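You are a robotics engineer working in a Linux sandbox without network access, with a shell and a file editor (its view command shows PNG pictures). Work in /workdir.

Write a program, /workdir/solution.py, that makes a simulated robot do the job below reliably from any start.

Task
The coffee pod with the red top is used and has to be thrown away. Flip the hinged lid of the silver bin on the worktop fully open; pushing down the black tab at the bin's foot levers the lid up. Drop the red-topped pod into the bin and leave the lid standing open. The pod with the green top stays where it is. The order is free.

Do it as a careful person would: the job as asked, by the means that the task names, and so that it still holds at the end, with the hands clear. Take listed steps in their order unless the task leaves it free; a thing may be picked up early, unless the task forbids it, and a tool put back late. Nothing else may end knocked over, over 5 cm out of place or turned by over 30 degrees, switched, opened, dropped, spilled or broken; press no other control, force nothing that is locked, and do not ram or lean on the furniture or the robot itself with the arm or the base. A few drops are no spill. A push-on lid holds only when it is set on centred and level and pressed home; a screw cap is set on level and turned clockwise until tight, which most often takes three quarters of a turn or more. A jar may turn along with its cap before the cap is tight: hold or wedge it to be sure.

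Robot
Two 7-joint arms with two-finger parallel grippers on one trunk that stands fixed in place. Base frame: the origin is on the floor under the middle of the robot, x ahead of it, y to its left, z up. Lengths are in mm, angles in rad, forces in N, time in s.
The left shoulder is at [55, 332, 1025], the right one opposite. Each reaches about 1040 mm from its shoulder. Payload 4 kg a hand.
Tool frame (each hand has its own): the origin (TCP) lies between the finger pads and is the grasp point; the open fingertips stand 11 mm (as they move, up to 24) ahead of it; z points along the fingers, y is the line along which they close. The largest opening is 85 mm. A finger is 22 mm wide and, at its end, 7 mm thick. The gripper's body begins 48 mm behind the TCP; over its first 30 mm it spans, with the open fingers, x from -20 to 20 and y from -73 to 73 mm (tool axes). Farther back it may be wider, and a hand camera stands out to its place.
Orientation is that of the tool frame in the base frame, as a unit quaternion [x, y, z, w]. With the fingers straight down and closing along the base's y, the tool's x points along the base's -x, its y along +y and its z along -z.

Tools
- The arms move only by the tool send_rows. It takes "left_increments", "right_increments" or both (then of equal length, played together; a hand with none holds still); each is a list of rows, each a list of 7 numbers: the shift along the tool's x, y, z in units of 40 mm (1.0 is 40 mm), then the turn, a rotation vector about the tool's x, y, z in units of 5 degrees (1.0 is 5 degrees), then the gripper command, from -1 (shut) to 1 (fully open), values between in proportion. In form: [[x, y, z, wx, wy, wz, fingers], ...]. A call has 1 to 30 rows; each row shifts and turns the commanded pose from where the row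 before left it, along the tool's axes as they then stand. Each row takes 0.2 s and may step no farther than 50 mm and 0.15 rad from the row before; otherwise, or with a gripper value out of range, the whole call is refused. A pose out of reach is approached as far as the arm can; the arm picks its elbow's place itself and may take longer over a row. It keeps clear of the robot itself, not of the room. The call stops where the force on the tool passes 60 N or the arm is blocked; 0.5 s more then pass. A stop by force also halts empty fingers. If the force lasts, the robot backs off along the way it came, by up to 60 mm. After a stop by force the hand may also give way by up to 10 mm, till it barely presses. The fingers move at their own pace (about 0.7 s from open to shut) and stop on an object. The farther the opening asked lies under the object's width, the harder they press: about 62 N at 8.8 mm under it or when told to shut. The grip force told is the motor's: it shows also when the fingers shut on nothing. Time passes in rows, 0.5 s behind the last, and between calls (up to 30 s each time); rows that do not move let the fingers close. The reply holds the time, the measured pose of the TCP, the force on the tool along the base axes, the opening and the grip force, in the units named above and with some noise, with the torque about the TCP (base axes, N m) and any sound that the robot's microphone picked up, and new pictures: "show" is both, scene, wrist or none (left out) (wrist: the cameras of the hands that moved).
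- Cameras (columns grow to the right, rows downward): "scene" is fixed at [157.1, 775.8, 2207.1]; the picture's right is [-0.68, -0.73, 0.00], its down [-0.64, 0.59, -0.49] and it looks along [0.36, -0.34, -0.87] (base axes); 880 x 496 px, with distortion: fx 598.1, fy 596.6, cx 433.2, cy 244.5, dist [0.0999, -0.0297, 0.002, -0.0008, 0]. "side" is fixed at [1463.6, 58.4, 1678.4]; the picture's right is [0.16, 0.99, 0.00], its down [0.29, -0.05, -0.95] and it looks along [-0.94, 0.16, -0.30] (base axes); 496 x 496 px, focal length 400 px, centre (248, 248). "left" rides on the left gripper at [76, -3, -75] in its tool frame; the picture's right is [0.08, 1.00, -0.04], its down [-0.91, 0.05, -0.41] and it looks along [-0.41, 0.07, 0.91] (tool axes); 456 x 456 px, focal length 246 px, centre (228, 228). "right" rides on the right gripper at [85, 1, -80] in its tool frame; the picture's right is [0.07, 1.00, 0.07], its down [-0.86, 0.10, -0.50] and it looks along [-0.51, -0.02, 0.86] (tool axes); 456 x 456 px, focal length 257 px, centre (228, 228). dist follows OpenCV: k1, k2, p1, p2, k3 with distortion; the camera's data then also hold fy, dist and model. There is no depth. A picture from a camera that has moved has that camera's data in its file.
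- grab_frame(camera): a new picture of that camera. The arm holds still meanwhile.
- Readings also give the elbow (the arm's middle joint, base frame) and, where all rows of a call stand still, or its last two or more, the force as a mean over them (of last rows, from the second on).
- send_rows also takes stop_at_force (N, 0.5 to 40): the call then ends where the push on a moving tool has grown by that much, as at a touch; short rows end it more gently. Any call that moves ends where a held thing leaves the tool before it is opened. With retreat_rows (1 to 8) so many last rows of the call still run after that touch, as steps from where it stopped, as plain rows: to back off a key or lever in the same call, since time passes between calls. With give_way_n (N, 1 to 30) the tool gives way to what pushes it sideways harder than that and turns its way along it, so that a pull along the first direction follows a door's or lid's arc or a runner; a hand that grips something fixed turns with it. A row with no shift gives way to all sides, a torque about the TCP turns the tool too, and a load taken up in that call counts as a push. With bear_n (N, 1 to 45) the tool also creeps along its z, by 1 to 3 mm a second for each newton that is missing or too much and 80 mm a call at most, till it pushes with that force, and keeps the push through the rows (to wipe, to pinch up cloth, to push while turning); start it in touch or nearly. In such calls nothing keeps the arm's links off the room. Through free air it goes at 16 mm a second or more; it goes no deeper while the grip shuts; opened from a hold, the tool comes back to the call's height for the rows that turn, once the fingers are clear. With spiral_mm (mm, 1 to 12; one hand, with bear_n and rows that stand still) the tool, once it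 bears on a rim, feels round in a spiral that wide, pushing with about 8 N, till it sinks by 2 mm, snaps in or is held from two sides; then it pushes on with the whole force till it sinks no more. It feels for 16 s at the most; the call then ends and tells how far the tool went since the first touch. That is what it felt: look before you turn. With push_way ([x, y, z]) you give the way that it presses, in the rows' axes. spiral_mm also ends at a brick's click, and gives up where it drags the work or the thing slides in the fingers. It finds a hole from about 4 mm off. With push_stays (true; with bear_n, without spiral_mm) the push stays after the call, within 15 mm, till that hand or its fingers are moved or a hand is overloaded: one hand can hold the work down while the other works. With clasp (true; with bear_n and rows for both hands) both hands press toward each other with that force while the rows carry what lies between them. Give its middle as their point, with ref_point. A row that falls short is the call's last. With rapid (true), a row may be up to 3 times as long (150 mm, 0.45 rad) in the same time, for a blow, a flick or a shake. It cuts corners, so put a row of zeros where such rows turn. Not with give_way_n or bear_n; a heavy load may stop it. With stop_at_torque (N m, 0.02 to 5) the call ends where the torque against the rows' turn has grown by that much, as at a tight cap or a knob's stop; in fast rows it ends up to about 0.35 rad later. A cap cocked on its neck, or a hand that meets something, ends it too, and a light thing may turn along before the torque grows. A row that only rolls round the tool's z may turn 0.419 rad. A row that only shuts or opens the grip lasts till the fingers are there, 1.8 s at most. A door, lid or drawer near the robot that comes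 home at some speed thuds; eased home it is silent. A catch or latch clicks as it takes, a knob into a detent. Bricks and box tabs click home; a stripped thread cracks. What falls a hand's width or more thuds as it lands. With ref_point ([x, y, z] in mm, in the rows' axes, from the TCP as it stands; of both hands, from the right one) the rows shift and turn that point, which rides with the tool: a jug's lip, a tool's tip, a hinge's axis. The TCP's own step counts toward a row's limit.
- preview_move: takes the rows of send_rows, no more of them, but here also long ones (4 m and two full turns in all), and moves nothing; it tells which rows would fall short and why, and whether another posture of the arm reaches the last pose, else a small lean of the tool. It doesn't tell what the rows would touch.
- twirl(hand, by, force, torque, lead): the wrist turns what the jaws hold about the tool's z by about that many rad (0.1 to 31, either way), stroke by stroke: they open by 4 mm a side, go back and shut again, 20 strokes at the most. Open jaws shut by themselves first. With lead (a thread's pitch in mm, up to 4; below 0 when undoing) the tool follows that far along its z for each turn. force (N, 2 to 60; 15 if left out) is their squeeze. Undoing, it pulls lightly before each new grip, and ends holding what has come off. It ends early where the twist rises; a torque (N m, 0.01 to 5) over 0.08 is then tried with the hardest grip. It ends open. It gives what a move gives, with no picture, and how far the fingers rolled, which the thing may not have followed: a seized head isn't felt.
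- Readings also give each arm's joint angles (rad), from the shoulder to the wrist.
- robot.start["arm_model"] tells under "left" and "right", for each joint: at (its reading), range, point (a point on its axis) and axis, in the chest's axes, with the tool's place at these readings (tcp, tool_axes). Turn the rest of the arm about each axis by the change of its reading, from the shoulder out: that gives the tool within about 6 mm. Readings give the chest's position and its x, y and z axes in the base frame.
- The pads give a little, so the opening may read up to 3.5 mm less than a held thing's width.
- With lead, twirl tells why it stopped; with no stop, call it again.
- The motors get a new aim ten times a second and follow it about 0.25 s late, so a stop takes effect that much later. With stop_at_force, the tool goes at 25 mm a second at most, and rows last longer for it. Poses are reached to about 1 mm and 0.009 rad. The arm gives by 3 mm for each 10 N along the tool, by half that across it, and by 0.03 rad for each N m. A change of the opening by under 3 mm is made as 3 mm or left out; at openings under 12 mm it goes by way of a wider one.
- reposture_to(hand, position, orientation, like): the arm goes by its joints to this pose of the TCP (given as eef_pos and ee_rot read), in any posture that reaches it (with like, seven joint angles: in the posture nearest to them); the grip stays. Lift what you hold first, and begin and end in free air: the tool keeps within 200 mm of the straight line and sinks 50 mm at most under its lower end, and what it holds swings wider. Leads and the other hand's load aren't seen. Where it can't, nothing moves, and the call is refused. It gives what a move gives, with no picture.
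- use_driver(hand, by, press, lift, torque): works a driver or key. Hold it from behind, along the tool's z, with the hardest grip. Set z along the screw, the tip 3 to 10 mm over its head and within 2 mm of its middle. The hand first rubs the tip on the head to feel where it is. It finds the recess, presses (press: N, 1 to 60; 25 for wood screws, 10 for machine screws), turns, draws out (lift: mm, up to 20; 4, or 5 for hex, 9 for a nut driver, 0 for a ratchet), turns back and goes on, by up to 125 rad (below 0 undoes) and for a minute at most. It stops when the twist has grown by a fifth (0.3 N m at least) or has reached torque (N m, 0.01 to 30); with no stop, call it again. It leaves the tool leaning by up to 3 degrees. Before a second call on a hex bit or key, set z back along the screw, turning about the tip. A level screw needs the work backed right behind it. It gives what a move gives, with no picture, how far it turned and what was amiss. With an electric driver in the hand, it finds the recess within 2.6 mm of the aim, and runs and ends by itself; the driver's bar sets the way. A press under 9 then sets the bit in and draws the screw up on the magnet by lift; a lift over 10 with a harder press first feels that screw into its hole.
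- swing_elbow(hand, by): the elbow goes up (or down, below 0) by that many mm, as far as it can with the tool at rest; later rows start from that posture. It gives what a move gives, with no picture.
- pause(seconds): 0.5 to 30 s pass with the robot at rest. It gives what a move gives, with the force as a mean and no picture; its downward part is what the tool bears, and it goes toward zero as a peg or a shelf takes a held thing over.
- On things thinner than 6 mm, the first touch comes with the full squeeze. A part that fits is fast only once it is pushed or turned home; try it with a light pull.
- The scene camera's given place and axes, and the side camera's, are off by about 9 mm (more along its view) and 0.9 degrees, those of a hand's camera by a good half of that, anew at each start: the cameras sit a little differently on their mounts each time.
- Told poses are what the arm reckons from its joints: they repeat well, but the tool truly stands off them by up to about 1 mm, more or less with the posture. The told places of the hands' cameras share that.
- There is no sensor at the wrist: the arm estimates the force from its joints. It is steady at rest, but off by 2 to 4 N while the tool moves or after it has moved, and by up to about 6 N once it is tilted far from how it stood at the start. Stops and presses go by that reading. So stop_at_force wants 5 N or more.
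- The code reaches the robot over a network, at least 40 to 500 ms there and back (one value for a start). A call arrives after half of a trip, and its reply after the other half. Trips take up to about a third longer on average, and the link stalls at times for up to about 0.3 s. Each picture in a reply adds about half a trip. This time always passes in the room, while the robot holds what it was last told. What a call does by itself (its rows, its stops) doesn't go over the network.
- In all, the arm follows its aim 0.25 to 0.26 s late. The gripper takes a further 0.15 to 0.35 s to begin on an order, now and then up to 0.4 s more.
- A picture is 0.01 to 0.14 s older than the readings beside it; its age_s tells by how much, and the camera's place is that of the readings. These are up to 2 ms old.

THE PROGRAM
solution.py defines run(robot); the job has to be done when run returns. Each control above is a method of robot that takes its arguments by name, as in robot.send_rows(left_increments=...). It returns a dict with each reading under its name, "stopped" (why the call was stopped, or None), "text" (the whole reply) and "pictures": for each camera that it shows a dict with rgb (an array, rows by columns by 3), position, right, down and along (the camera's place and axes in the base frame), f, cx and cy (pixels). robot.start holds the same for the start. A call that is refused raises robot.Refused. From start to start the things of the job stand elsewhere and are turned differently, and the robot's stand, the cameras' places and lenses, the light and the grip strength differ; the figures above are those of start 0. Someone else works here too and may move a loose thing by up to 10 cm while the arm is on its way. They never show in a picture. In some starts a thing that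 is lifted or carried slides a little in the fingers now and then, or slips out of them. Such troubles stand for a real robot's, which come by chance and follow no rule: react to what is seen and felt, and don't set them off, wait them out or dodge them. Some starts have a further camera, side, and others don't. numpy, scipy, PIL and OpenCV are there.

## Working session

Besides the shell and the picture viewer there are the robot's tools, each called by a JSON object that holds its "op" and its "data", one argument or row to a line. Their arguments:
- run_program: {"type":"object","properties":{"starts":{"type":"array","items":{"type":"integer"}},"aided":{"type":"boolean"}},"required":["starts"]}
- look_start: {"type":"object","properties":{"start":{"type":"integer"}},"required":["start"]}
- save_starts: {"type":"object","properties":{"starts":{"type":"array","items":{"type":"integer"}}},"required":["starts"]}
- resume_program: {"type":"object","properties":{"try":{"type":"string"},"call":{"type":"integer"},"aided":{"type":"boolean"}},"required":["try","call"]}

Start 0 reads:
t: 0.0
left_eef_pos: [173.8, 655.5, 1129.3]
left_ee_rot: [0.0, 1.0, 0.0, 0.0]
left_ft_force: [0.0, 0.0, 0.0]
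left_wrist_torque: [0.0, 0.0, 0.0]
left_width: 85.2
left_grasp_force: 0.0
left_joint angles: [-1.103, 0.07, 0.148, 1.52, -0.01, 1.553, -1.89]
left_elbow: [69.1, 359.0, 1444.0]
right_eef_pos: [373.4, -335.3, 1129.3]
right_ee_rot: [0.0, 1.0, 0.0, 0.0]
right_ft_force: [0.0, 0.0, 0.0]
right_wrist_torque: [0.0, 0.0, 0.0]
right_width: 85.2
right_grasp_force: 0.0
right_joint angles: [2.039, -0.733, 1.047, 1.62, 0.653, 1.874, 2.238]
right_elbow: [193.1, -574.1, 1341.0]
chest position: [0.1, 0.1, 1024.8]
chest axes: [[1.0, 0.0, 0.0], [0.0, 1.0, 0.0], [0.0, 0.0, 1.0]]
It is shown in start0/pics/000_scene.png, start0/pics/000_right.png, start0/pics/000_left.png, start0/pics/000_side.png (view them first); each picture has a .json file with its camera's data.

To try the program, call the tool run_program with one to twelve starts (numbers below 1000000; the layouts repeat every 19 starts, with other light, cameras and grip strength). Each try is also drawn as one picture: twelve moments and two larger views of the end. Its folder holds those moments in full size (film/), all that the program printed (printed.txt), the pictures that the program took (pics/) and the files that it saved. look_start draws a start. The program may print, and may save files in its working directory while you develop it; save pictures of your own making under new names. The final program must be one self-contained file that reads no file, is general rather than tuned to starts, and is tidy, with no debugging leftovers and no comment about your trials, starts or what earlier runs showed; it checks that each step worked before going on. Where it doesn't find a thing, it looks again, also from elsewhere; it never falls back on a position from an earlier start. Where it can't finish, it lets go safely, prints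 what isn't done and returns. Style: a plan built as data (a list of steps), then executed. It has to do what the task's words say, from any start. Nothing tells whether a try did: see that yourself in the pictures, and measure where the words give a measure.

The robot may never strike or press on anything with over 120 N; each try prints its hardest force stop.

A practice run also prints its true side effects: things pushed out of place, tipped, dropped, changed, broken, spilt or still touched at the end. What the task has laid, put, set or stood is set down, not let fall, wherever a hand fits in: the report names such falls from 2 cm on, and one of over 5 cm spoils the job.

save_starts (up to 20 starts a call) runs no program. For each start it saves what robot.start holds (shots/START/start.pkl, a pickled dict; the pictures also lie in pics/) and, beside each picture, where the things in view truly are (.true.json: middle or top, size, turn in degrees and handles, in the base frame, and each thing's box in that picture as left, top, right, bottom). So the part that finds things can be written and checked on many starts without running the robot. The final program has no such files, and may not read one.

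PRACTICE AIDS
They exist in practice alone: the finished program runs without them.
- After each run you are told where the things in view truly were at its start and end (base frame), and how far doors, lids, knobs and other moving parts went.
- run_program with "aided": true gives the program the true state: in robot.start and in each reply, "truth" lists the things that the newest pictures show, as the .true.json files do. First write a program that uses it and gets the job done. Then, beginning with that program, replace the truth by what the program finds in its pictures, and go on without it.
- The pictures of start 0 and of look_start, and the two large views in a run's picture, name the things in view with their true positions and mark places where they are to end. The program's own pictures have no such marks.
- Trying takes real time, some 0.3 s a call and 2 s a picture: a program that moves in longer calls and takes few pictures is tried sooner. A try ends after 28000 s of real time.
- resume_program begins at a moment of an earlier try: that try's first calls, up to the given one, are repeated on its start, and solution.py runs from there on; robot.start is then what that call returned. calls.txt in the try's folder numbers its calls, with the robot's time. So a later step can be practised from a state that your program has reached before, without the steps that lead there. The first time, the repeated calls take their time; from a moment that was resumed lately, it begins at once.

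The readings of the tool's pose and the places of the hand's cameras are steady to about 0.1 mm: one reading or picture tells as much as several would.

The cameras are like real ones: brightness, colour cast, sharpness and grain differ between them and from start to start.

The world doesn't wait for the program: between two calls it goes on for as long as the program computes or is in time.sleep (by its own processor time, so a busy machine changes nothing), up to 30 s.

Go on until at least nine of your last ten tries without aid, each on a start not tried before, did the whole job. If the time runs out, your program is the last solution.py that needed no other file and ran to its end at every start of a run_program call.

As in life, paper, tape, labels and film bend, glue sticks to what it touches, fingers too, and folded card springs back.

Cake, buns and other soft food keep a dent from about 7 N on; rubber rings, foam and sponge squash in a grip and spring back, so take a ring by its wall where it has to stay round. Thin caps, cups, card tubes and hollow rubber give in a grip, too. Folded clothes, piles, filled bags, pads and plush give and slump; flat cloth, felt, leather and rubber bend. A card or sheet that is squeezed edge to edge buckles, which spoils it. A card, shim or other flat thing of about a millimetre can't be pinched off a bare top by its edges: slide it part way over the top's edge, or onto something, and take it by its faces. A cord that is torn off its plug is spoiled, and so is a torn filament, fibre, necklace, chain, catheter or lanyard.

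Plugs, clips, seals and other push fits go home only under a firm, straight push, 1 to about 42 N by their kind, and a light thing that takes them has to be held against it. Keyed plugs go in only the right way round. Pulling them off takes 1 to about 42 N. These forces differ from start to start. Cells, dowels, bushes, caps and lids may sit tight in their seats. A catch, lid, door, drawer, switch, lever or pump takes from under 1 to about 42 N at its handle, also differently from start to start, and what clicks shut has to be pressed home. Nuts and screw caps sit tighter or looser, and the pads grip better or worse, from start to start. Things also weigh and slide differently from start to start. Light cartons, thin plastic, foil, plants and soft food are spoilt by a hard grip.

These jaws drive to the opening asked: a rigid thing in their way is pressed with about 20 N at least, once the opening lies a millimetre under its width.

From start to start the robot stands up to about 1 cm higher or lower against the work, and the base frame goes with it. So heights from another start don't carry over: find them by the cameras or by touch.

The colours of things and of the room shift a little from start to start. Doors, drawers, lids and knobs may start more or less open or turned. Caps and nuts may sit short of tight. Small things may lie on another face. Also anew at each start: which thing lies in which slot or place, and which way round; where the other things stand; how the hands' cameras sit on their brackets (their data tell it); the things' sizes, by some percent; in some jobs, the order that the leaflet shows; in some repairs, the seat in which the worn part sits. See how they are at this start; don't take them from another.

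```bash
cd /workdir; ls -laR . | head -50; cat start0/pics/*.json; nproc; python3 -V
```

```text
.:
total 16
drwxr-xr-x  4 agent agent 4096 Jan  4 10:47 .
drwxr-xr-x 22 root  root  4096 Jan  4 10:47 ..
drwxr-xr-x  2 agent agent 4096 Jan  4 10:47 pics
drwxr-xr-x  3 agent agent 4096 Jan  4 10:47 start0

./pics:
total 8
drwxr-xr-x 2 agent agent 4096 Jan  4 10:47 .
drwxr-xr-x 4 agent agent 4096 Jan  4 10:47 ..

./start0:
total 12
drwxr-xr-x 3 agent agent 4096 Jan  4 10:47 .
drwxr-xr-x 4 agent agent 4096 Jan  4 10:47 ..
drwxr-xr-x 2 agent agent 4096 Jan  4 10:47 pics

./start0/pics:
total 1408
drwxr-xr-x 2 agent agent   4096 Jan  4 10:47 .
drwxr-xr-x 3 agent agent   4096 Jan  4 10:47 ..
-rw-r--r-- 1 agent agent    195 Jan  1  1970 000_left.json
-rw-r--r-- 1 agent agent 250154 Jan  1  1970 000_left.png
-rw-r--r-- 1 agent agent    196 Jan  1  1970 000_right.json
-rw-r--r-- 1 agent agent 237291 Jan  1  1970 000_right.png
-rw-r--r-- 1 agent agent    275 Jan  1  1970 000_scene.json
-rw-r--r-- 1 agent agent 582021 Jan  1  1970 000_scene.png
-rw-r--r-- 1 agent agent    191 Jan  1  1970 000_side.json
-rw-r--r-- 1 agent agent 338695 Jan  1  1970 000_side.png
{"position": [99.1, 652.7, 1204.9], "right": [-0.0774, 0.9962, 0.0391], "down": [0.9099, 0.0544, 0.4113], "along": [0.4075, 0.0674, -0.9107], "f": 245.5, "cx": 228.0, "cy": 228.0, "age_s": 0.071}{"position": [288.3, -334.5, 1208.7], "right": [-0.0745, 0.9951, -0.0646], "down": [0.86, 0.097, 0.5011], "along": [0.5049, -0.0183, -0.8631], "f": 257.0, "cx": 228.0, "cy": 228.0, "age_s": 0.071}{"position": [157.1, 775.8, 2207.1], "right": [-0.6831, -0.7304, 0.0], "down": [-0.6361, 0.5949, -0.4914], "along": [0.3589, -0.3356, -0.8709], "f": 598.1, "cx": 433.2, "cy": 244.5, "fy": 596.6, "dist": [0.0999, -0.0297, 0.002, -0.0008, 0], "model":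 "radial", "age_s": 0.081}{"position": [1463.6, 58.4, 1678.4], "right": [0.1628, 0.9867, 0.0], "down": [0.295, -0.0487, -0.9542], "along": [-0.9415, 0.1554, -0.299], "f": 400.3, "cx": 248.0, "cy": 248.0, "age_s": 0.1}2
Python 3.13.15
```

View /workdir/start0/pics/000_scene.png

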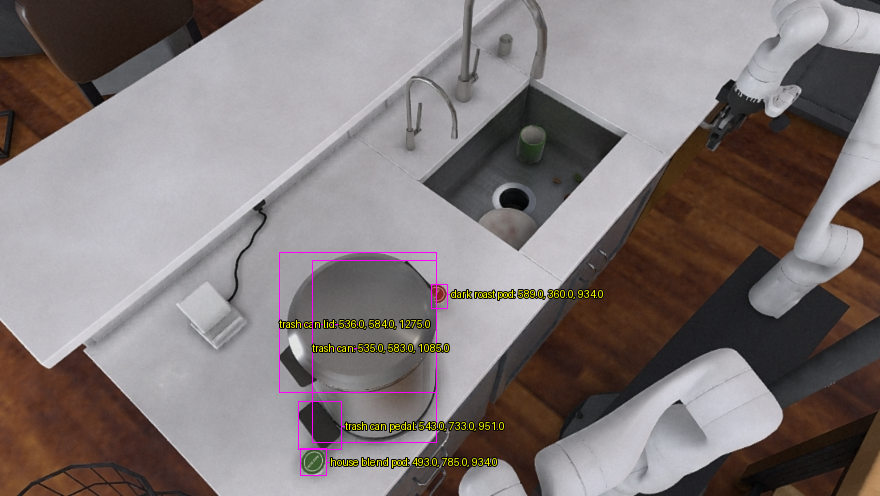

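View /workdir/start0/pics/000_right.png

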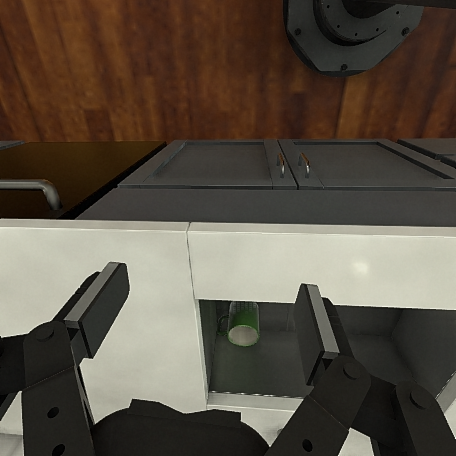

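View /workdir/start0/pics/000_left.png

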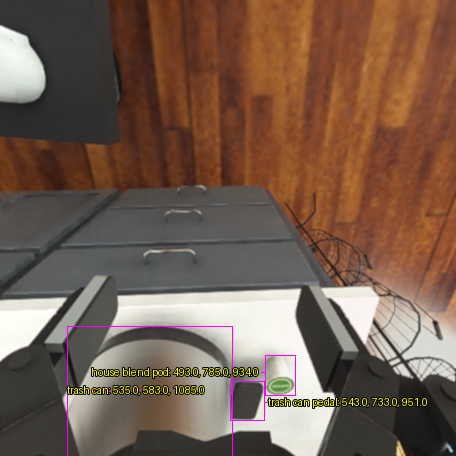

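View /workdir/start0/pics/000_side.png

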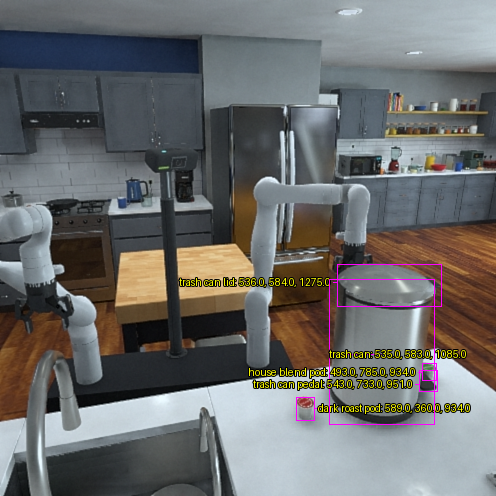

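{"op": "save_starts", "data": {
  "starts": [0,1,2,3,4,5,6,7,8,9,10,11,12,13,14,15,16,17,18,19]
}}

```text
shots/0: start.pkl, pics/000_scene.true.json, pics/000_right.true.json, pics/000_left.true.json, pics/000_side.true.json
shots/1: start.pkl, pics/000_scene.true.json, pics/000_right.true.json, pics/000_left.true.json, pics/000_side.true.json
shots/2: start.pkl, pics/000_scene.true.json, pics/000_right.true.json, pics/000_left.true.json, pics/000_side.true.json
shots/3: start.pkl, pics/000_scene.true.json, pics/000_right.true.json, pics/000_left.true.json, pics/000_side.true.json
shots/4: start.pkl, pics/000_scene.true.json, pics/000_right.true.json, pics/000_left.true.json, pics/000_side.true.json
shots/5: start.pkl, pics/000_scene.true.json, pics/000_right.true.json, pics/000_left.true.json, pics/000_side.true.json
shots/6: start.pkl, pics/000_scene.true.json, pics/000_right.true.json, pics/000_left.true.json, pics/000_side.true.json
shots/7: start.pkl, pics/000_scene.true.json, pics/000_right.true.json, pics/000_left.true.json, pics/000_side.true.json
shots/8: start.pkl, pics/000_scene.true.json, pics/000_right.true.json, pics/000_left.true.json, pics/000_side.true.json
shots/9: start.pkl, pics/000_scene.true.json, pics/000_right.true.json, pics/000_left.true.json, pics/000_side.true.json
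shots/10: start.pkl, pics/000_scene.true.json, pics/000_right.true.json, pics/000_left.true.json, pics/000_side.true.json
shots/11: start.pkl, pics/000_scene.true.json, pics/000_right.true.json, pics/000_left.true.json, pics/000_side.true.json
shots/12: start.pkl, pics/000_scene.true.json, pics/000_right.true.json, pics/000_left.true.json, pics/000_side.true.json
shots/13: start.pkl, pics/000_scene.true.json, pics/000_right.true.json, pics/000_left.true.json, pics/000_side.true.json
shots/14: start.pkl, pics/000_scene.true.json, pics/000_right.true.json, pics/000_left.true.json, pics/000_side.true.json
shots/15: start.pkl, pics/000_scene.true.json, pics/000_right.true.json, pics/000_left.true.json, pics/000_side.true.json
shots/16: start.pkl, pics/000_scene.true.json, pics/000_right.true.json, pics/000_left.true.json, pics/000_side.true.json
shots/17: start.pkl, pics/000_scene.true.json, pics/000_right.true.json, pics/000_left.true.json, pics/000_side.true.json
shots/18: start.pkl, pics/000_scene.true.json, pics/000_right.true.json, pics/000_left.true.json, pics/000_side.true.json
shots/19: start.pkl, pics/000_scene.true.json, pics/000_right.true.json, pics/000_left.true.json, pics/000_side.true.json
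```

```bash
cd /workdir; ls shots/0 shots/0/pics; cat shots/0/pics/000_scene.true.json; echo; python3 -c "
import pickle
d=pickle.load(open('shots/0/start.pkl','rb'))
for k,v in d.items():
    if k=='pictures':
        for c,p in v.items(): print(c,{a:(b if a!='rgb' else b.shape) for a,b in p.items()})
    else: print(k,repr(v))
"; pip list 2>/dev/null
```

```text
shots/0:
pics
start.pkl

shots/0/pics:
000_left.json
000_left.png
000_left.true.json
000_right.json
000_right.png
000_right.true.json
000_scene.json
000_scene.png
000_scene.true.json
000_side.json
000_side.png
000_side.true.json
{"time_s": 0.0, "things": [{"name": "trash can lid", "centre": [536.0, 584.0, 1275.0], "handles": [[542.0, 720.0, 1263.0]], "moves": "turns", "axis": [1.0, -0.05, 0.0], "pivot": [530.0, 458.0, 1261.0], "now": -0.0, "shut_open": [0.0, 94.0], "box": [279, 252, 436, 392]}, {"name": "dark roast pod", "centre": [589.0, 360.0, 934.0], "size": [47.0, 45.0, 43.0], "yaw": 114.0, "tilt": 0, "foot_top_z": [912.0, 955.0], "box": [431, 284, 447, 308]}, {"name": "trash can", "centre": [535.0, 583.0, 1085.0], "size": [250.0, 250.0, 345.0], "yaw": 177.0, "tilt": 0, "foot_top_z": [912.0, 1257.0], "box": [312, 260, 436, 442]}, {"name": "house blend pod", "centre": [493.0, 785.0, 934.0], "size": [47.0, 45.0, 43.0], "yaw": -84.0, "tilt": 0, "foot_top_z": [912.0, 955.0], "box": [300, 448, 326, 475]}, {"name": "trash can pedal", "centre": [543.0, 733.0, 951.0], "handles": [[543.0, 736.0, 956.0]], "moves": "turns", "axis": [-1.0, 0.05, 0.0], "pivot": [531.0, 488.0, 948.0], "now": -0.0, "shut_open": [0.0, 6.0], "box": [298, 401, 341, 449]}]}
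stopped None
text 't: 0.0\nleft_eef_pos: [173.8, 655.5, 1129.3]\nleft_ee_rot: [0.0, 1.0, 0.0, 0.0]\nleft_ft_force: [0.0, 0.0, 0.0]\nleft_wrist_torque: [0.0, 0.0, 0.0]\nleft_width: 85.2\nleft_grasp_force: 0.0\nleft_joint angles: [-1.103, 0.07, 0.148, 1.52, -0.01, 1.553, -1.89]\nleft_elbow: [69.1, 359.0, 1444.0]\nright_eef_pos: [373.4, -335.3, 1129.3]\nright_ee_rot: [0.0, 1.0, 0.0, 0.0]\nright_ft_force: [0.0, 0.0, 0.0]\nright_wrist_torque: [0.0, 0.0, 0.0]\nright_width: 85.2\nright_grasp_force: 0.0\nright_joint angles: [2.039, -0.733, 1.047, 1.62, 0.653, 1.874, 2.238]\nright_elbow: [193.1, -574.1, 1341.0]\nchest position: [0.1, 0.1, 1024.8]\nchest axes: [[1.0, 0.0, 0.0], [0.0, 1.0, 0.0], [0.0, 0.0, 1.0]]'
t 0.0
left_eef_pos [173.8, 655.5, 1129.3]
left_ee_rot [0.0, 1.0, 0.0, 0.0]
left_ft_force [0.0, 0.0, 0.0]
left_wrist_torque [0.0, 0.0, 0.0]
left_width 85.2
left_grasp_force 0.0
left_joint angles [-1.103, 0.07, 0.148, 1.52, -0.01, 1.553, -1.89]
left_elbow [69.1, 359.0, 1444.0]
right_eef_pos [373.4, -335.3, 1129.3]
right_ee_rot [0.0, 1.0, 0.0, 0.0]
right_ft_force [0.0, 0.0, 0.0]
right_wrist_torque [0.0, 0.0, 0.0]
right_width 85.2
right_grasp_force 0.0
right_joint angles [2.039, -0.733, 1.047, 1.62, 0.653, 1.874, 2.238]
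right_elbow [193.1, -574.1, 1341.0]
chest position [0.1, 0.1, 1024.8]
chest axes [[1.0, 0.0, 0.0], [0.0, 1.0, 0.0], [0.0, 0.0, 1.0]]
scene {'position': array([ 157.1,  775.8, 2207.1]), 'right': array([-0.6831, -0.7304,  0.    ]), 'down': array([-0.6361,  0.5949, -0.4914]), 'along': array([ 0.3589, -0.3356, -0.8709]), 'f': 598.1, 'cx': 433.2, 'cy': 244.5, 'fy': 596.6, 'dist': array([ 0.0999, -0.0297,  0.002 , -0.0008,  0.    ]), 'model': 'radial', 'age_s': 0.081, 'rgb': (496, 880, 3)}
right {'position': array([ 288.3, -334.5, 1208.7]), 'right': array([-0.0745,  0.9951, -0.0646]), 'down': array([0.86  , 0.097 , 0.5011]), 'along': array([ 0.5049, -0.0183, -0.8631]), 'f': 257.0, 'cx': 228.0, 'cy': 228.0, 'age_s': 0.071, 'rgb': (456, 456, 3)}
left {'position': array([  99.1,  652.7, 1204.9]), 'right': array([-0.0774,  0.9962,  0.0391]), 'down': array([0.9099, 0.0544, 0.4113]), 'along': array([ 0.4075,  0.0674, -0.9107]), 'f': 245.5, 'cx': 228.0, 'cy': 228.0, 'age_s': 0.071, 'rgb': (456, 456, 3)}
side {'position': array([1463.6,   58.4, 1678.4]), 'right': array([0.1628, 0.9867, 0.    ]), 'down': array([ 0.295 , -0.0487, -0.9542]), 'along': array([-0.9415,  0.1554, -0.299 ]), 'f': 400.3, 'cx': 248.0, 'cy': 248.0, 'age_s': 0.1, 'rgb': (496, 496, 3)}
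arm_model {'left': {'at': [-1.1034, 0.06929, 0.14818, 1.52036, -0.0103, 1.55264, -1.89037], 'range': [[-3.05433, 3.05433], [-2.19911, 2.19911], [-3.05433, 3.05433], [0.03491, 2.53073], [-3.05433, 3.05433], [-2.04204, 2.04204], [-3.05433, 3.05433]], 'point': [[60.0, 330.0, -128.4], [55.2, 332.4, 0.0], [56.1, 348.3, 209.9], [68.7, 359.3, 419.7], [140.2, 555.1, 415.9], [173.6, 655.6, 414.0], [173.8, 655.6, 246.5]], 'axis': [[0.0, 0.0, -1.0], [-0.8927, 0.4506, 0.0], [0.0312, 0.0618, 0.9976], [-0.9493, 0.3142, 0.0102], [0.314, 0.9492, -0.018], [-0.9494, 0.3141, 0.0], [0.0, 0.0001, -1.0]], 'slides': [False, False, False, False, False, False, False], 'tcp': [173.8, 655.6, 104.5], 'tool_axes': [[-1.0, -0.0001, 0.0], [-0.0001, 1.0, 0.0001], [0.0, 0.0001, -1.0]]}, 'right': {'at': [2.03889, -0.73321, 1.04667, 1.61897, 0.65258, 1.87396, 2.23699], 'range': [[-3.05433, 3.05433], [-2.19911, 2.19911], [-3.05433, 3.05433], [0.03491, 2.53073], [-3.05433, 3.05433], [-2.04204, 2.04204], [-3.05433, 3.05433]], 'point': [[60.0, -330.0, -128.4], [64.8, -327.6, 0.0], [134.0, -450.4, 156.3], [192.9, -573.8, 316.3], [311.0, -415.2, 382.3], [373.4, -335.6, 414.0], [373.3, -335.4, 246.5]], 'axis': [[0.0, 0.0, 1.0], [-0.8924, -0.4512, 0.0], [-0.302, 0.5973, -0.743], [-0.7369, 0.3482, 0.5794], [-0.5896, -0.7504, -0.2988], [-0.7863, 0.6178, -0.0001], [-0.0002, -0.0002, 1.0]], 'slides': [False, False, False, False, False, False, False], 'tcp': [373.3, -335.4, 104.5], 'tool_axes': [[-1.0, -0.0002, -0.0002], [-0.0002, 1.0, 0.0002], [0.0002, 0.0002, -1.0]]}}
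```

```bash
cd /workdir; cat > show.py <<'E'
import pickle,json,glob,sys,numpy as np
for s in map(int,sys.argv[1:]):
    d=pickle.load(open(f'shots/{s}/start.pkl','rb'))
    th={}
    for f in glob.glob(f'shots/{s}/pics/*.true.json'):
        for t in json.load(open(f))['things']: th[t['name']]=t
    print('==',s,list(d['pictures']),d['left_eef_pos'],d['right_eef_pos'],d['chest position'],'scene',d['pictures']['scene']['position'],d['pictures']['scene']['along'],d['pictures']['scene']['f'])
    for n,t in sorted(th.items()):
        print('   ',{k:v for k,v in t.items() if k not in('box','moves')})
E
python3 show.py $(seq 0 19)
```

```text
== 0 ['scene', 'right', 'left', 'side'] [173.8, 655.5, 1129.3] [373.4, -335.3, 1129.3] [0.1, 0.1, 1024.8] scene [ 157.1  775.8 2207.1] [ 0.3589 -0.3356 -0.8709] 598.1
    {'name': 'dark roast pod', 'centre': [589.0, 360.0, 934.0], 'size': [47.0, 45.0, 43.0], 'yaw': 114.0, 'tilt': 0, 'foot_top_z': [912.0, 955.0]}
    {'name': 'house blend pod', 'centre': [493.0, 785.0, 934.0], 'size': [47.0, 45.0, 43.0], 'yaw': -84.0, 'tilt': 0, 'foot_top_z': [912.0, 955.0]}
    {'name': 'trash can', 'centre': [535.0, 583.0, 1085.0], 'size': [250.0, 250.0, 345.0], 'yaw': 177.0, 'tilt': 0, 'foot_top_z': [912.0, 1257.0]}
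    {'name': 'trash can lid', 'centre': [536.0, 584.0, 1275.0], 'handles': [[542.0, 720.0, 1263.0]], 'axis': [1.0, -0.05, 0.0], 'pivot': [530.0, 458.0, 1261.0], 'now': -0.0, 'shut_open': [0.0, 94.0]}
    {'name': 'trash can pedal', 'centre': [543.0, 733.0, 951.0], 'handles': [[543.0, 736.0, 956.0]], 'axis': [-1.0, 0.05, 0.0], 'pivot': [531.0, 488.0, 948.0], 'now': -0.0, 'shut_open': [0.0, 6.0]}
== 1 ['scene', 'right', 'left', 'side'] [373.6, 336.1, 1128.9] [373.5, -335.2, 1129.2] [-0.0, -0.1, 1024.8] scene [ 812.9  625.8 2114.8] [-0.2407 -0.5267 -0.8153] 572.6
    {'name': 'dark roast pod', 'centre': [912.0, 18.0, 929.0], 'size': [47.0, 45.0, 43.0], 'yaw': -155.0, 'tilt': 0, 'foot_top_z': [908.0, 951.0]}
    {'name': 'house blend pod', 'centre': [437.0, 288.0, 929.0], 'size': [47.0, 45.0, 43.0], 'yaw': -40.0, 'tilt': 0, 'foot_top_z': [908.0, 951.0]}
    {'name': 'trash can', 'centre': [649.0, 214.0, 1080.0], 'size': [250.0, 250.0, 345.0], 'yaw': -88.0, 'tilt': 0, 'foot_top_z': [908.0, 1253.0]}
    {'name': 'trash can lid', 'centre': [648.0, 214.0, 1271.0], 'handles': [[512.0, 209.0, 1259.0]], 'axis': [-0.03, 1.0, 0.0], 'pivot': [774.0, 218.0, 1257.0], 'now': -0.0, 'shut_open': [0.0, 94.0]}
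    {'name': 'trash can pedal', 'centre': [499.0, 209.0, 947.0], 'handles': [[496.0, 209.0, 952.0]], 'axis': [0.03, -1.0, 0.0], 'pivot': [744.0, 217.0, 944.0], 'now': -0.0, 'shut_open': [0.0, 6.0]}
== 2 ['scene', 'right', 'left', 'side'] [173.6, 655.5, 1129.5] [373.8, -335.3, 1129.5] [-0.0, -0.1, 1025.0] scene [ 675.   844.8 2136.6] [-0.29   -0.4856 -0.8247] 584.2
    {'name': 'dark roast pod', 'centre': [703.0, 286.0, 931.0], 'size': [47.0, 45.0, 43.0], 'yaw': -108.0, 'tilt': 0, 'foot_top_z': [909.0, 952.0]}
    {'name': 'house blend pod', 'centre': [436.0, 771.0, 931.0], 'size': [47.0, 45.0, 43.0], 'yaw': -85.0, 'tilt': 0, 'foot_top_z': [909.0, 952.0]}
    {'name': 'trash can', 'centre': [489.0, 518.0, 1082.0], 'size': [250.0, 250.0, 345.0], 'yaw': 18.0, 'tilt': 0, 'foot_top_z': [909.0, 1254.0]}
    {'name': 'trash can lid', 'centre': [489.0, 517.0, 1272.0], 'handles': [[530.0, 388.0, 1260.0]], 'axis': [-0.95, -0.3, 0.0], 'pivot': [451.0, 637.0, 1258.0], 'now': -0.0, 'shut_open': [0.0, 94.0]}
== 3 ['scene', 'right', 'left', 'side'] [373.9, 335.3, 1129.0] [373.4, -335.4, 1128.7] [-0.2, -0.1, 1024.8] scene [1231.6  390.6 1947.1] [-0.6728 -0.3607 -0.646 ] 386.7
    {'name': 'dark roast pod', 'centre': [846.0, -138.0, 942.0], 'size': [47.0, 45.0, 43.0], 'yaw': 144.0, 'tilt': 0, 'foot_top_z': [920.0, 963.0]}
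    {'name': 'house blend pod', 'centre': [551.0, 201.0, 942.0], 'size': [47.0, 45.0, 43.0], 'yaw': -38.0, 'tilt': 0, 'foot_top_z': [920.0, 963.0]}
    {'name': 'trash can lid', 'centre': [730.0, 80.0, 1283.0], 'handles': [[758.0, 213.0, 1271.0]], 'axis': [0.98, -0.21, 0.0], 'pivot': [703.0, -43.0, 1269.0], 'now': -0.0, 'shut_open': [0.0, 94.0]}
    {'name': 'trash can pedal', 'centre': [761.0, 226.0, 959.0], 'handles': [[762.0, 229.0, 964.0]], 'axis': [-0.98, 0.21, 0.0], 'pivot': [709.0, -14.0, 956.0], 'now': -0.0, 'shut_open': [0.0, 6.0]}
== 4 ['scene', 'right', 'left', 'side'] [373.9, 335.2, 1129.1] [373.0, -334.7, 1129.6] [-0.1, 0.1, 1024.7] scene [1098.6  669.3 1864.4] [-0.5191 -0.681  -0.5166] 427.0
    {'name': 'dark roast pod', 'centre': [909.0, -216.0, 943.0], 'size': [47.0, 45.0, 43.0], 'yaw': 18.0, 'tilt': 0, 'foot_top_z': [921.0, 964.0]}
    {'name': 'house blend pod', 'centre': [474.0, 165.0, 943.0], 'size': [47.0, 45.0, 43.0], 'yaw': -49.0, 'tilt': 0, 'foot_top_z': [921.0, 964.0]}
    {'name': 'trash can lid', 'centre': [721.0, 66.0, 1284.0], 'handles': [[679.0, 195.0, 1272.0]], 'axis': [0.95, 0.31, 0.0], 'pivot': [759.0, -54.0, 1270.0], 'now': -0.0, 'shut_open': [0.0, 94.0]}
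    {'name': 'trash can pedal', 'centre': [675.0, 207.0, 960.0], 'handles': [[674.0, 210.0, 965.0]], 'axis': [-0.95, -0.31, 0.0], 'pivot': [750.0, -26.0, 957.0], 'now': -0.0, 'shut_open': [0.0, 6.0]}
== 5 ['scene', 'right', 'left', 'side'] [373.1, 334.9, 1128.9] [373.9, -335.9, 1129.1] [-0.0, 0.1, 1025.0] scene [ 506.1 -804.6 2064.9] [ 0.1188  0.6718 -0.7312] 476.9
    {'name': 'dark roast pod', 'centre': [744.0, -412.0, 931.0], 'size': [47.0, 45.0, 43.0], 'yaw': -178.0, 'tilt': 0, 'foot_top_z': [910.0, 953.0]}
    {'name': 'house blend pod', 'centre': [483.0, 83.0, 931.0], 'size': [47.0, 45.0, 43.0], 'yaw': -52.0, 'tilt': 0, 'foot_top_z': [910.0, 953.0]}
    {'name': 'trash can lid', 'centre': [749.0, -88.0, 1273.0], 'handles': [[765.0, 47.0, 1261.0]], 'axis': [0.99, -0.11, 0.0], 'pivot': [735.0, -213.0, 1259.0], 'now': -0.0, 'shut_open': [0.0, 94.0]}
== 6 ['scene', 'right', 'left', 'side'] [374.0, 335.5, 1129.1] [373.3, -335.6, 1128.9] [-0.1, -0.1, 1024.8] scene [1238.1  476.  1918.5] [-0.63   -0.4529 -0.6309] 424.6
    {'name': 'dark roast pod', 'centre': [910.0, -157.0, 937.0], 'size': [47.0, 45.0, 43.0], 'yaw': -119.0, 'tilt': 0, 'foot_top_z': [916.0, 959.0]}
    {'name': 'house blend pod', 'centre': [462.0, 175.0, 937.0], 'size': [47.0, 45.0, 43.0], 'yaw': -45.0, 'tilt': 0, 'foot_top_z': [916.0, 959.0]}
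    {'name': 'trash can', 'centre': [718.0, 156.0, 1088.0], 'size': [250.0, 250.0, 345.0], 'yaw': -54.0, 'tilt': 0, 'foot_top_z': [916.0, 1261.0]}
    {'name': 'trash can lid', 'centre': [717.0, 156.0, 1279.0], 'handles': [[607.0, 75.0, 1267.0]], 'axis': [-0.59, 0.81, 0.0], 'pivot': [819.0, 231.0, 1265.0], 'now': -0.0, 'shut_open': [0.0, 94.0]}
    {'name': 'trash can pedal', 'centre': [597.0, 68.0, 955.0], 'handles': [[595.0, 66.0, 960.0]], 'axis': [0.59, -0.81, 0.0], 'pivot': [794.0, 213.0, 952.0], 'now': -0.0, 'shut_open': [0.0, 6.0]}
== 7 ['scene', 'right', 'left', 'side'] [373.9, 335.2, 1129.1] [373.1, -335.6, 1128.8] [-0.0, -0.0, 1024.8] scene [ 913.7  441.7 2170.4] [-0.2902 -0.5197 -0.8036] 573.6
    {'name': 'dark roast pod', 'centre': [870.0, -242.0, 927.0], 'size': [47.0, 45.0, 43.0], 'yaw': 71.0, 'tilt': 0, 'foot_top_z': [906.0, 949.0]}
    {'name': 'house blend pod', 'centre': [519.0, 150.0, 927.0], 'size': [47.0, 45.0, 43.0], 'yaw': -51.0, 'tilt': 0, 'foot_top_z': [906.0, 949.0]}
    {'name': 'trash can lid', 'centre': [751.0, 15.0, 1269.0], 'handles': [[863.0, 92.0, 1257.0]], 'axis': [0.57, -0.82, 0.0], 'pivot': [647.0, -57.0, 1255.0], 'now': -0.0, 'shut_open': [0.0, 94.0]}
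== 8 ['scene', 'right', 'left', 'side'] [373.9, 336.2, 1129.3] [373.5, -335.2, 1129.6] [0.1, -0.1, 1024.7] scene [1136.1  451.8 1922.7] [-0.6522 -0.4402 -0.6172] 492.3
    {'name': 'dark roast pod', 'centre': [652.0, -278.0, 936.0], 'size': [47.0, 45.0, 43.0], 'yaw': -25.0, 'tilt': 0, 'foot_top_z': [914.0, 957.0]}
    {'name': 'house blend pod', 'centre': [549.0, 328.0, 936.0], 'size': [47.0, 45.0, 43.0], 'yaw': -95.0, 'tilt': 0, 'foot_top_z': [914.0, 957.0]}
    {'name': 'trash can', 'centre': [664.0, 132.0, 1087.0], 'size': [250.0, 250.0, 345.0], 'yaw': -101.0, 'tilt': 0, 'foot_top_z': [914.0, 1259.0]}
    {'name': 'trash can lid', 'centre': [663.0, 132.0, 1278.0], 'handles': [[530.0, 159.0, 1265.0]], 'axis': [0.2, 0.98, 0.0], 'pivot': [787.0, 107.0, 1263.0], 'now': -0.0, 'shut_open': [0.0, 94.0]}
    {'name': 'trash can pedal', 'centre': [517.0, 161.0, 953.0], 'handles': [[514.0, 162.0, 958.0]], 'axis': [-0.2, -0.98, 0.0], 'pivot': [757.0, 113.0, 950.0], 'now': -0.0, 'shut_open': [0.0, 6.0]}
== 9 ['scene', 'right', 'left', 'side'] [374.0, 336.3, 1129.6] [172.9, -654.9, 1129.6] [0.0, 0.0, 1024.7] scene [1162.3 -194.  2256.6] [-0.6136 -0.0596 -0.7874] 671.2
    {'name': 'dark roast pod', 'centre': [440.0, -843.0, 927.0], 'size': [47.0, 45.0, 43.0], 'yaw': -12.0, 'tilt': 0, 'foot_top_z': [906.0, 949.0]}
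    {'name': 'trash can', 'centre': [540.0, -463.0, 1078.0], 'size': [250.0, 250.0, 345.0], 'yaw': -136.0, 'tilt': 0, 'foot_top_z': [906.0, 1251.0]}
    {'name': 'trash can lid', 'centre': [539.0, -462.0, 1269.0], 'handles': [[445.0, -364.0, 1257.0]], 'axis': [0.72, 0.69, 0.0], 'pivot': [626.0, -553.0, 1255.0], 'now': -0.0, 'shut_open': [0.0, 94.0]}
    {'name': 'trash can pedal', 'centre': [436.0, -355.0, 945.0], 'handles': [[434.0, -353.0, 950.0]], 'axis': [-0.72, -0.69, 0.0], 'pivot': [606.0, -531.0, 942.0], 'now': -0.0, 'shut_open': [0.0, 6.0]}
== 10 ['scene', 'right', 'left', 'side'] [374.0, 335.6, 1129.0] [373.1, -335.5, 1128.8] [-0.0, -0.0, 1024.7] scene [1158.3    2.7 2163.5] [-0.568   0.0226 -0.8227] 414.0
    {'name': 'dark roast pod', 'centre': [910.0, -140.0, 931.0], 'size': [47.0, 45.0, 43.0], 'yaw': 70.0, 'tilt': 0, 'foot_top_z': [909.0, 952.0]}
    {'name': 'house blend pod', 'centre': [467.0, 248.0, 931.0], 'size': [47.0, 45.0, 43.0], 'yaw': -45.0, 'tilt': 0, 'foot_top_z': [909.0, 952.0]}
    {'name': 'trash can', 'centre': [707.0, 118.0, 1082.0], 'size': [250.0, 250.0, 345.0], 'yaw': 37.0, 'tilt': 0, 'foot_top_z': [909.0, 1254.0]}
    {'name': 'trash can lid', 'centre': [708.0, 117.0, 1272.0], 'handles': [[789.0, 8.0, 1260.0]], 'axis': [-0.8, -0.6, 0.0], 'pivot': [632.0, 218.0, 1258.0], 'now': -0.0, 'shut_open': [0.0, 94.0]}
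== 11 ['scene', 'right', 'left', 'side'] [373.1, 335.7, 1129.0] [373.1, -335.5, 1129.0] [-0.0, -0.0, 1024.9] scene [  757.6 -1093.6  2087.8] [-0.1132  0.604  -0.7889] 510.0
    {'name': 'dark roast pod', 'centre': [518.0, -616.0, 934.0], 'size': [47.0, 45.0, 43.0], 'yaw': 44.0, 'tilt': 0, 'foot_top_z': [913.0, 956.0]}
    {'name': 'house blend pod', 'centre': [525.0, -175.0, 934.0], 'size': [47.0, 45.0, 43.0], 'yaw': -85.0, 'tilt': 0, 'foot_top_z': [913.0, 956.0]}
    {'name': 'trash can lid', 'centre': [801.0, -586.0, 1276.0], 'handles': [[860.0, -464.0, 1264.0]], 'axis': [0.9, -0.43, 0.0], 'pivot': [747.0, -700.0, 1262.0], 'now': -0.0, 'shut_open': [0.0, 94.0]}
== 12 ['scene', 'right', 'left', 'side'] [373.9, 335.7, 1128.8] [373.6, -335.7, 1129.6] [0.1, 0.0, 1024.7] scene [ 905.8  539.2 2187.2] [-0.3086 -0.3837 -0.8704] 578.7
    {'name': 'dark roast pod', 'centre': [868.0, 85.0, 946.0], 'size': [47.0, 45.0, 43.0], 'yaw': 92.0, 'tilt': 0, 'foot_top_z': [924.0, 967.0]}
    {'name': 'house blend pod', 'centre': [473.0, 280.0, 946.0], 'size': [47.0, 45.0, 43.0], 'yaw': -40.0, 'tilt': 0, 'foot_top_z': [924.0, 967.0]}
    {'name': 'trash can', 'centre': [727.0, 252.0, 1097.0], 'size': [250.0, 250.0, 345.0], 'yaw': -114.0, 'tilt': 0, 'foot_top_z': [924.0, 1269.0]}
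    {'name': 'trash can lid', 'centre': [726.0, 252.0, 1287.0], 'handles': [[601.0, 307.0, 1275.0]], 'axis': [0.4, 0.91, 0.0], 'pivot': [841.0, 201.0, 1273.0], 'now': -0.0, 'shut_open': [0.0, 94.0]}
    {'name': 'trash can pedal', 'centre': [590.0, 312.0, 963.0], 'handles': [[587.0, 314.0, 968.0]], 'axis': [-0.4, -0.91, 0.0], 'pivot': [814.0, 213.0, 960.0], 'now': -0.0, 'shut_open': [0.0, 6.0]}
== 13 ['scene', 'right', 'left', 'side'] [373.9, 335.4, 1129.1] [372.7, -335.3, 1129.1] [-0.1, 0.3, 1024.8] scene [1164.1 -112.1 2109.9] [-0.6149  0.2716 -0.7404] 515.6
    {'name': 'dark roast pod', 'centre': [717.0, 103.0, 929.0], 'size': [47.0, 45.0, 43.0], 'yaw': 110.0, 'tilt': 0, 'foot_top_z': [907.0, 950.0]}
    {'name': 'house blend pod', 'centre': [504.0, 654.0, 929.0], 'size': [47.0, 45.0, 43.0], 'yaw': -88.0, 'tilt': 0, 'foot_top_z': [907.0, 950.0]}
    {'name': 'trash can', 'centre': [625.0, 391.0, 1080.0], 'size': [250.0, 250.0, 345.0], 'yaw': -79.0, 'tilt': 0, 'foot_top_z': [907.0, 1252.0]}
    {'name': 'trash can lid', 'centre': [624.0, 390.0, 1270.0], 'handles': [[491.0, 363.0, 1258.0]], 'axis': [-0.2, 0.98, 0.0], 'pivot': [748.0, 415.0, 1256.0], 'now': -0.0, 'shut_open': [0.0, 94.0]}
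    {'name': 'trash can pedal', 'centre': [478.0, 361.0, 946.0], 'handles': [[475.0, 360.0, 951.0]], 'axis': [0.2, -0.98, 0.0], 'pivot': [718.0, 410.0, 943.0], 'now': -0.0, 'shut_open': [0.0, 6.0]}
== 14 ['scene', 'right', 'left', 'side'] [374.0, 334.8, 1129.3] [373.4, -334.8, 1129.4] [-0.1, -0.0, 1024.9] scene [ 800.7  691.9 1980. ] [-0.2558 -0.7493 -0.6108] 467.9
    {'name': 'dark roast pod', 'centre': [411.0, -178.0, 937.0], 'size': [47.0, 45.0, 43.0], 'yaw': 152.0, 'tilt': 0, 'foot_top_z': [915.0, 958.0]}
    {'name': 'house blend pod', 'centre': [534.0, 253.0, 937.0], 'size': [47.0, 45.0, 43.0], 'yaw': -97.0, 'tilt': 0, 'foot_top_z': [915.0, 958.0]}
    {'name': 'trash can lid', 'centre': [739.0, -33.0, 1278.0], 'handles': [[693.0, 95.0, 1266.0]], 'axis': [0.94, 0.34, 0.0], 'pivot': [782.0, -152.0, 1264.0], 'now': -0.0, 'shut_open': [0.0, 94.0]}
    {'name': 'trash can pedal', 'centre': [688.0, 107.0, 954.0], 'handles': [[687.0, 110.0, 959.0]], 'axis': [-0.94, -0.34, 0.0], 'pivot': [772.0, -124.0, 951.0], 'now': -0.0, 'shut_open': [0.0, 6.0]}
== 15 ['scene', 'right', 'left', 'side'] [373.8, 335.5, 1129.4] [373.6, -335.4, 1129.1] [0.1, -0.2, 1024.8] scene [ 763.7  688.  2029.2] [-0.1696 -0.6797 -0.7136] 588.1
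    {'name': 'dark roast pod', 'centre': [905.0, -167.0, 927.0], 'size': [47.0, 45.0, 43.0], 'yaw': -127.0, 'tilt': 0, 'foot_top_z': [906.0, 949.0]}
    {'name': 'house blend pod', 'centre': [485.0, 256.0, 927.0], 'size': [47.0, 45.0, 43.0], 'yaw': -46.0, 'tilt': 0, 'foot_top_z': [906.0, 949.0]}
    {'name': 'trash can', 'centre': [699.0, 86.0, 1078.0], 'size': [250.0, 250.0, 345.0], 'yaw': -53.0, 'tilt': 0, 'foot_top_z': [906.0, 1251.0]}
    {'name': 'trash can lid', 'centre': [699.0, 85.0, 1269.0], 'handles': [[589.0, 4.0, 1257.0]], 'axis': [-0.6, 0.8, 0.0], 'pivot': [800.0, 160.0, 1255.0], 'now': -0.0, 'shut_open': [0.0, 94.0]}
    {'name': 'trash can pedal', 'centre': [579.0, -4.0, 945.0], 'handles': [[577.0, -6.0, 950.0]], 'axis': [0.6, -0.8, 0.0], 'pivot': [776.0, 143.0, 942.0], 'now': -0.0, 'shut_open': [0.0, 6.0]}
== 16 ['scene', 'right', 'left', 'side'] [373.6, 335.7, 1129.3] [373.9, -335.5, 1129.5] [0.1, -0.0, 1024.6] scene [ 989.5 1045.8 2193.8] [-0.3299 -0.6527 -0.682 ] 684.7
    {'name': 'dark roast pod', 'centre': [771.0, 71.0, 940.0], 'size': [47.0, 45.0, 43.0], 'yaw': -178.0, 'tilt': 0, 'foot_top_z': [918.0, 961.0]}
    {'name': 'house blend pod', 'centre': [509.0, 511.0, 940.0], 'size': [47.0, 45.0, 43.0], 'yaw': -86.0, 'tilt': 0, 'foot_top_z': [918.0, 961.0]}
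    {'name': 'trash can', 'centre': [610.0, 336.0, 1091.0], 'size': [250.0, 250.0, 345.0], 'yaw': -31.0, 'tilt': 0, 'foot_top_z': [918.0, 1263.0]}
    {'name': 'trash can lid', 'centre': [609.0, 335.0, 1281.0], 'handles': [[539.0, 219.0, 1269.0]], 'axis': [-0.86, 0.51, 0.0], 'pivot': [674.0, 443.0, 1267.0], 'now': -0.0, 'shut_open': [0.0, 94.0]}
    {'name': 'trash can pedal', 'centre': [532.0, 207.0, 957.0], 'handles': [[531.0, 205.0, 962.0]], 'axis': [0.86, -0.51, 0.0], 'pivot': [658.0, 418.0, 954.0], 'now': -0.0, 'shut_open': [0.0, 6.0]}
== 17 ['scene', 'right', 'left', 'side'] [374.0, 335.3, 1129.2] [373.3, -334.9, 1129.4] [-0.0, -0.0, 1024.6] scene [1013.9  511.  2099.6] [-0.4815 -0.369  -0.795 ] 582.4
    {'name': 'dark roast pod', 'centre': [785.0, 25.0, 934.0], 'size': [47.0, 45.0, 43.0], 'yaw': 174.0, 'tilt': 0, 'foot_top_z': [913.0, 956.0]}
    {'name': 'house blend pod', 'centre': [521.0, 512.0, 934.0], 'size': [47.0, 45.0, 43.0], 'yaw': -87.0, 'tilt': 0, 'foot_top_z': [913.0, 956.0]}
    {'name': 'trash can', 'centre': [642.0, 330.0, 1085.0], 'size': [250.0, 250.0, 345.0], 'yaw': -89.0, 'tilt': 0, 'foot_top_z': [913.0, 1258.0]}
    {'name': 'trash can lid', 'centre': [641.0, 330.0, 1276.0], 'handles': [[505.0, 327.0, 1264.0]], 'axis': [-0.02, 1.0, 0.0], 'pivot': [767.0, 333.0, 1262.0], 'now': -0.0, 'shut_open': [0.0, 94.0]}
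    {'name': 'trash can pedal', 'centre': [492.0, 327.0, 952.0], 'handles': [[489.0, 327.0, 957.0]], 'axis': [0.02, -1.0, 0.0], 'pivot': [737.0, 333.0, 949.0], 'now': -0.0, 'shut_open': [0.0, 6.0]}
== 18 ['scene', 'right', 'left', 'side'] [373.5, 335.6, 1129.3] [373.5, -334.8, 1129.8] [0.0, 0.0, 1024.9] scene [1291.6  112.6 1884.8] [-0.8097 -0.0917 -0.5797] 423.5
    {'name': 'dark roast pod', 'centre': [583.0, -185.0, 943.0], 'size': [47.0, 45.0, 43.0], 'yaw': 174.0, 'tilt': 0, 'foot_top_z': [921.0, 964.0]}
    {'name': 'house blend pod', 'centre': [581.0, 398.0, 943.0], 'size': [47.0, 45.0, 43.0], 'yaw': -97.0, 'tilt': 0, 'foot_top_z': [921.0, 964.0]}
    {'name': 'trash can', 'centre': [664.0, 32.0, 1094.0], 'size': [250.0, 250.0, 345.0], 'yaw': -48.0, 'tilt': 0, 'foot_top_z': [921.0, 1266.0]}
    {'name': 'trash can lid', 'centre': [663.0, 31.0, 1285.0], 'handles': [[561.0, -59.0, 1272.0]], 'axis': [-0.66, 0.75, 0.0], 'pivot': [757.0, 114.0, 1270.0], 'now': -0.0, 'shut_open': [0.0, 94.0]}
    {'name': 'trash can pedal', 'centre': [552.0, -68.0, 960.0], 'handles': [[549.0, -70.0, 965.0]], 'axis': [0.66, -0.75, 0.0], 'pivot': [735.0, 95.0, 957.0], 'now': -0.0, 'shut_open': [0.0, 6.0]}
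== 19 ['scene', 'right', 'left', 'side'] [174.0, 655.7, 1129.2] [374.4, -335.6, 1129.3] [-0.2, -0.0, 1024.6] scene [  81.   690.1 2231.7] [ 0.4431 -0.236  -0.8649] 636.3
    {'name': 'dark roast pod', 'centre': [589.0, 360.0, 934.0], 'size': [47.0, 45.0, 43.0], 'yaw': 114.0, 'tilt': 0, 'foot_top_z': [912.0, 955.0]}
    {'name': 'house blend pod', 'centre': [493.0, 785.0, 934.0], 'size': [47.0, 45.0, 43.0], 'yaw': -84.0, 'tilt': 0, 'foot_top_z': [912.0, 955.0]}
    {'name': 'trash can', 'centre': [535.0, 583.0, 1085.0], 'size': [250.0, 250.0, 345.0], 'yaw': 177.0, 'tilt': 0, 'foot_top_z': [912.0, 1257.0]}
    {'name': 'trash can lid', 'centre': [536.0, 584.0, 1275.0], 'handles': [[542.0, 720.0, 1263.0]], 'axis': [1.0, -0.05, 0.0], 'pivot': [530.0, 458.0, 1261.0], 'now': -0.0, 'shut_open': [0.0, 94.0]}
    {'name': 'trash can pedal', 'centre': [543.0, 733.0, 951.0], 'handles': [[543.0, 736.0, 956.0]], 'axis': [-1.0, 0.05, 0.0], 'pivot': [531.0, 488.0, 948.0], 'now': -0.0, 'shut_open': [0.0, 6.0]}
```

```bash
cd /workdir; mkdir -p v; cat > mont.py <<'E'
import pickle,sys,numpy as np,cv2
from PIL import Image
cam=sys.argv[1]; out=sys.argv[2]; cols=int(sys.argv[3])
ims=[]
for s in map(int,sys.argv[4:]):
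    d=pickle.load(open(f'shots/{s}/start.pkl','rb'))
    if cam not in d['pictures']: continue
    im=d['pictures'][cam]['rgb'].copy()
    cv2.putText(im,str(s),(5,25),0,0.9,(255,255,0),2)
    ims.append(im)
H=max(i.shape[0] for i in ims);W=max(i.shape[1] for i in ims)
rows=(len(ims)+cols-1)//cols
M=np.zeros((rows*H,cols*W,3),np.uint8)
for k,i in enumerate(ims): M[k//cols*H:k//cols*H+i.shape[0],k%cols*W:k%cols*W+i.shape[1]]=i
Image.fromarray(M).save(out)
E
python3 mont.py scene v/a.png 2 0 1 2 3 4 5; python3 mont.py scene v/b.png 2 6 7 8 9 10 11;python3 mont.py scene v/c.png 2 12 13 14 15 16 17 18 19
```

```text
(no output)
```

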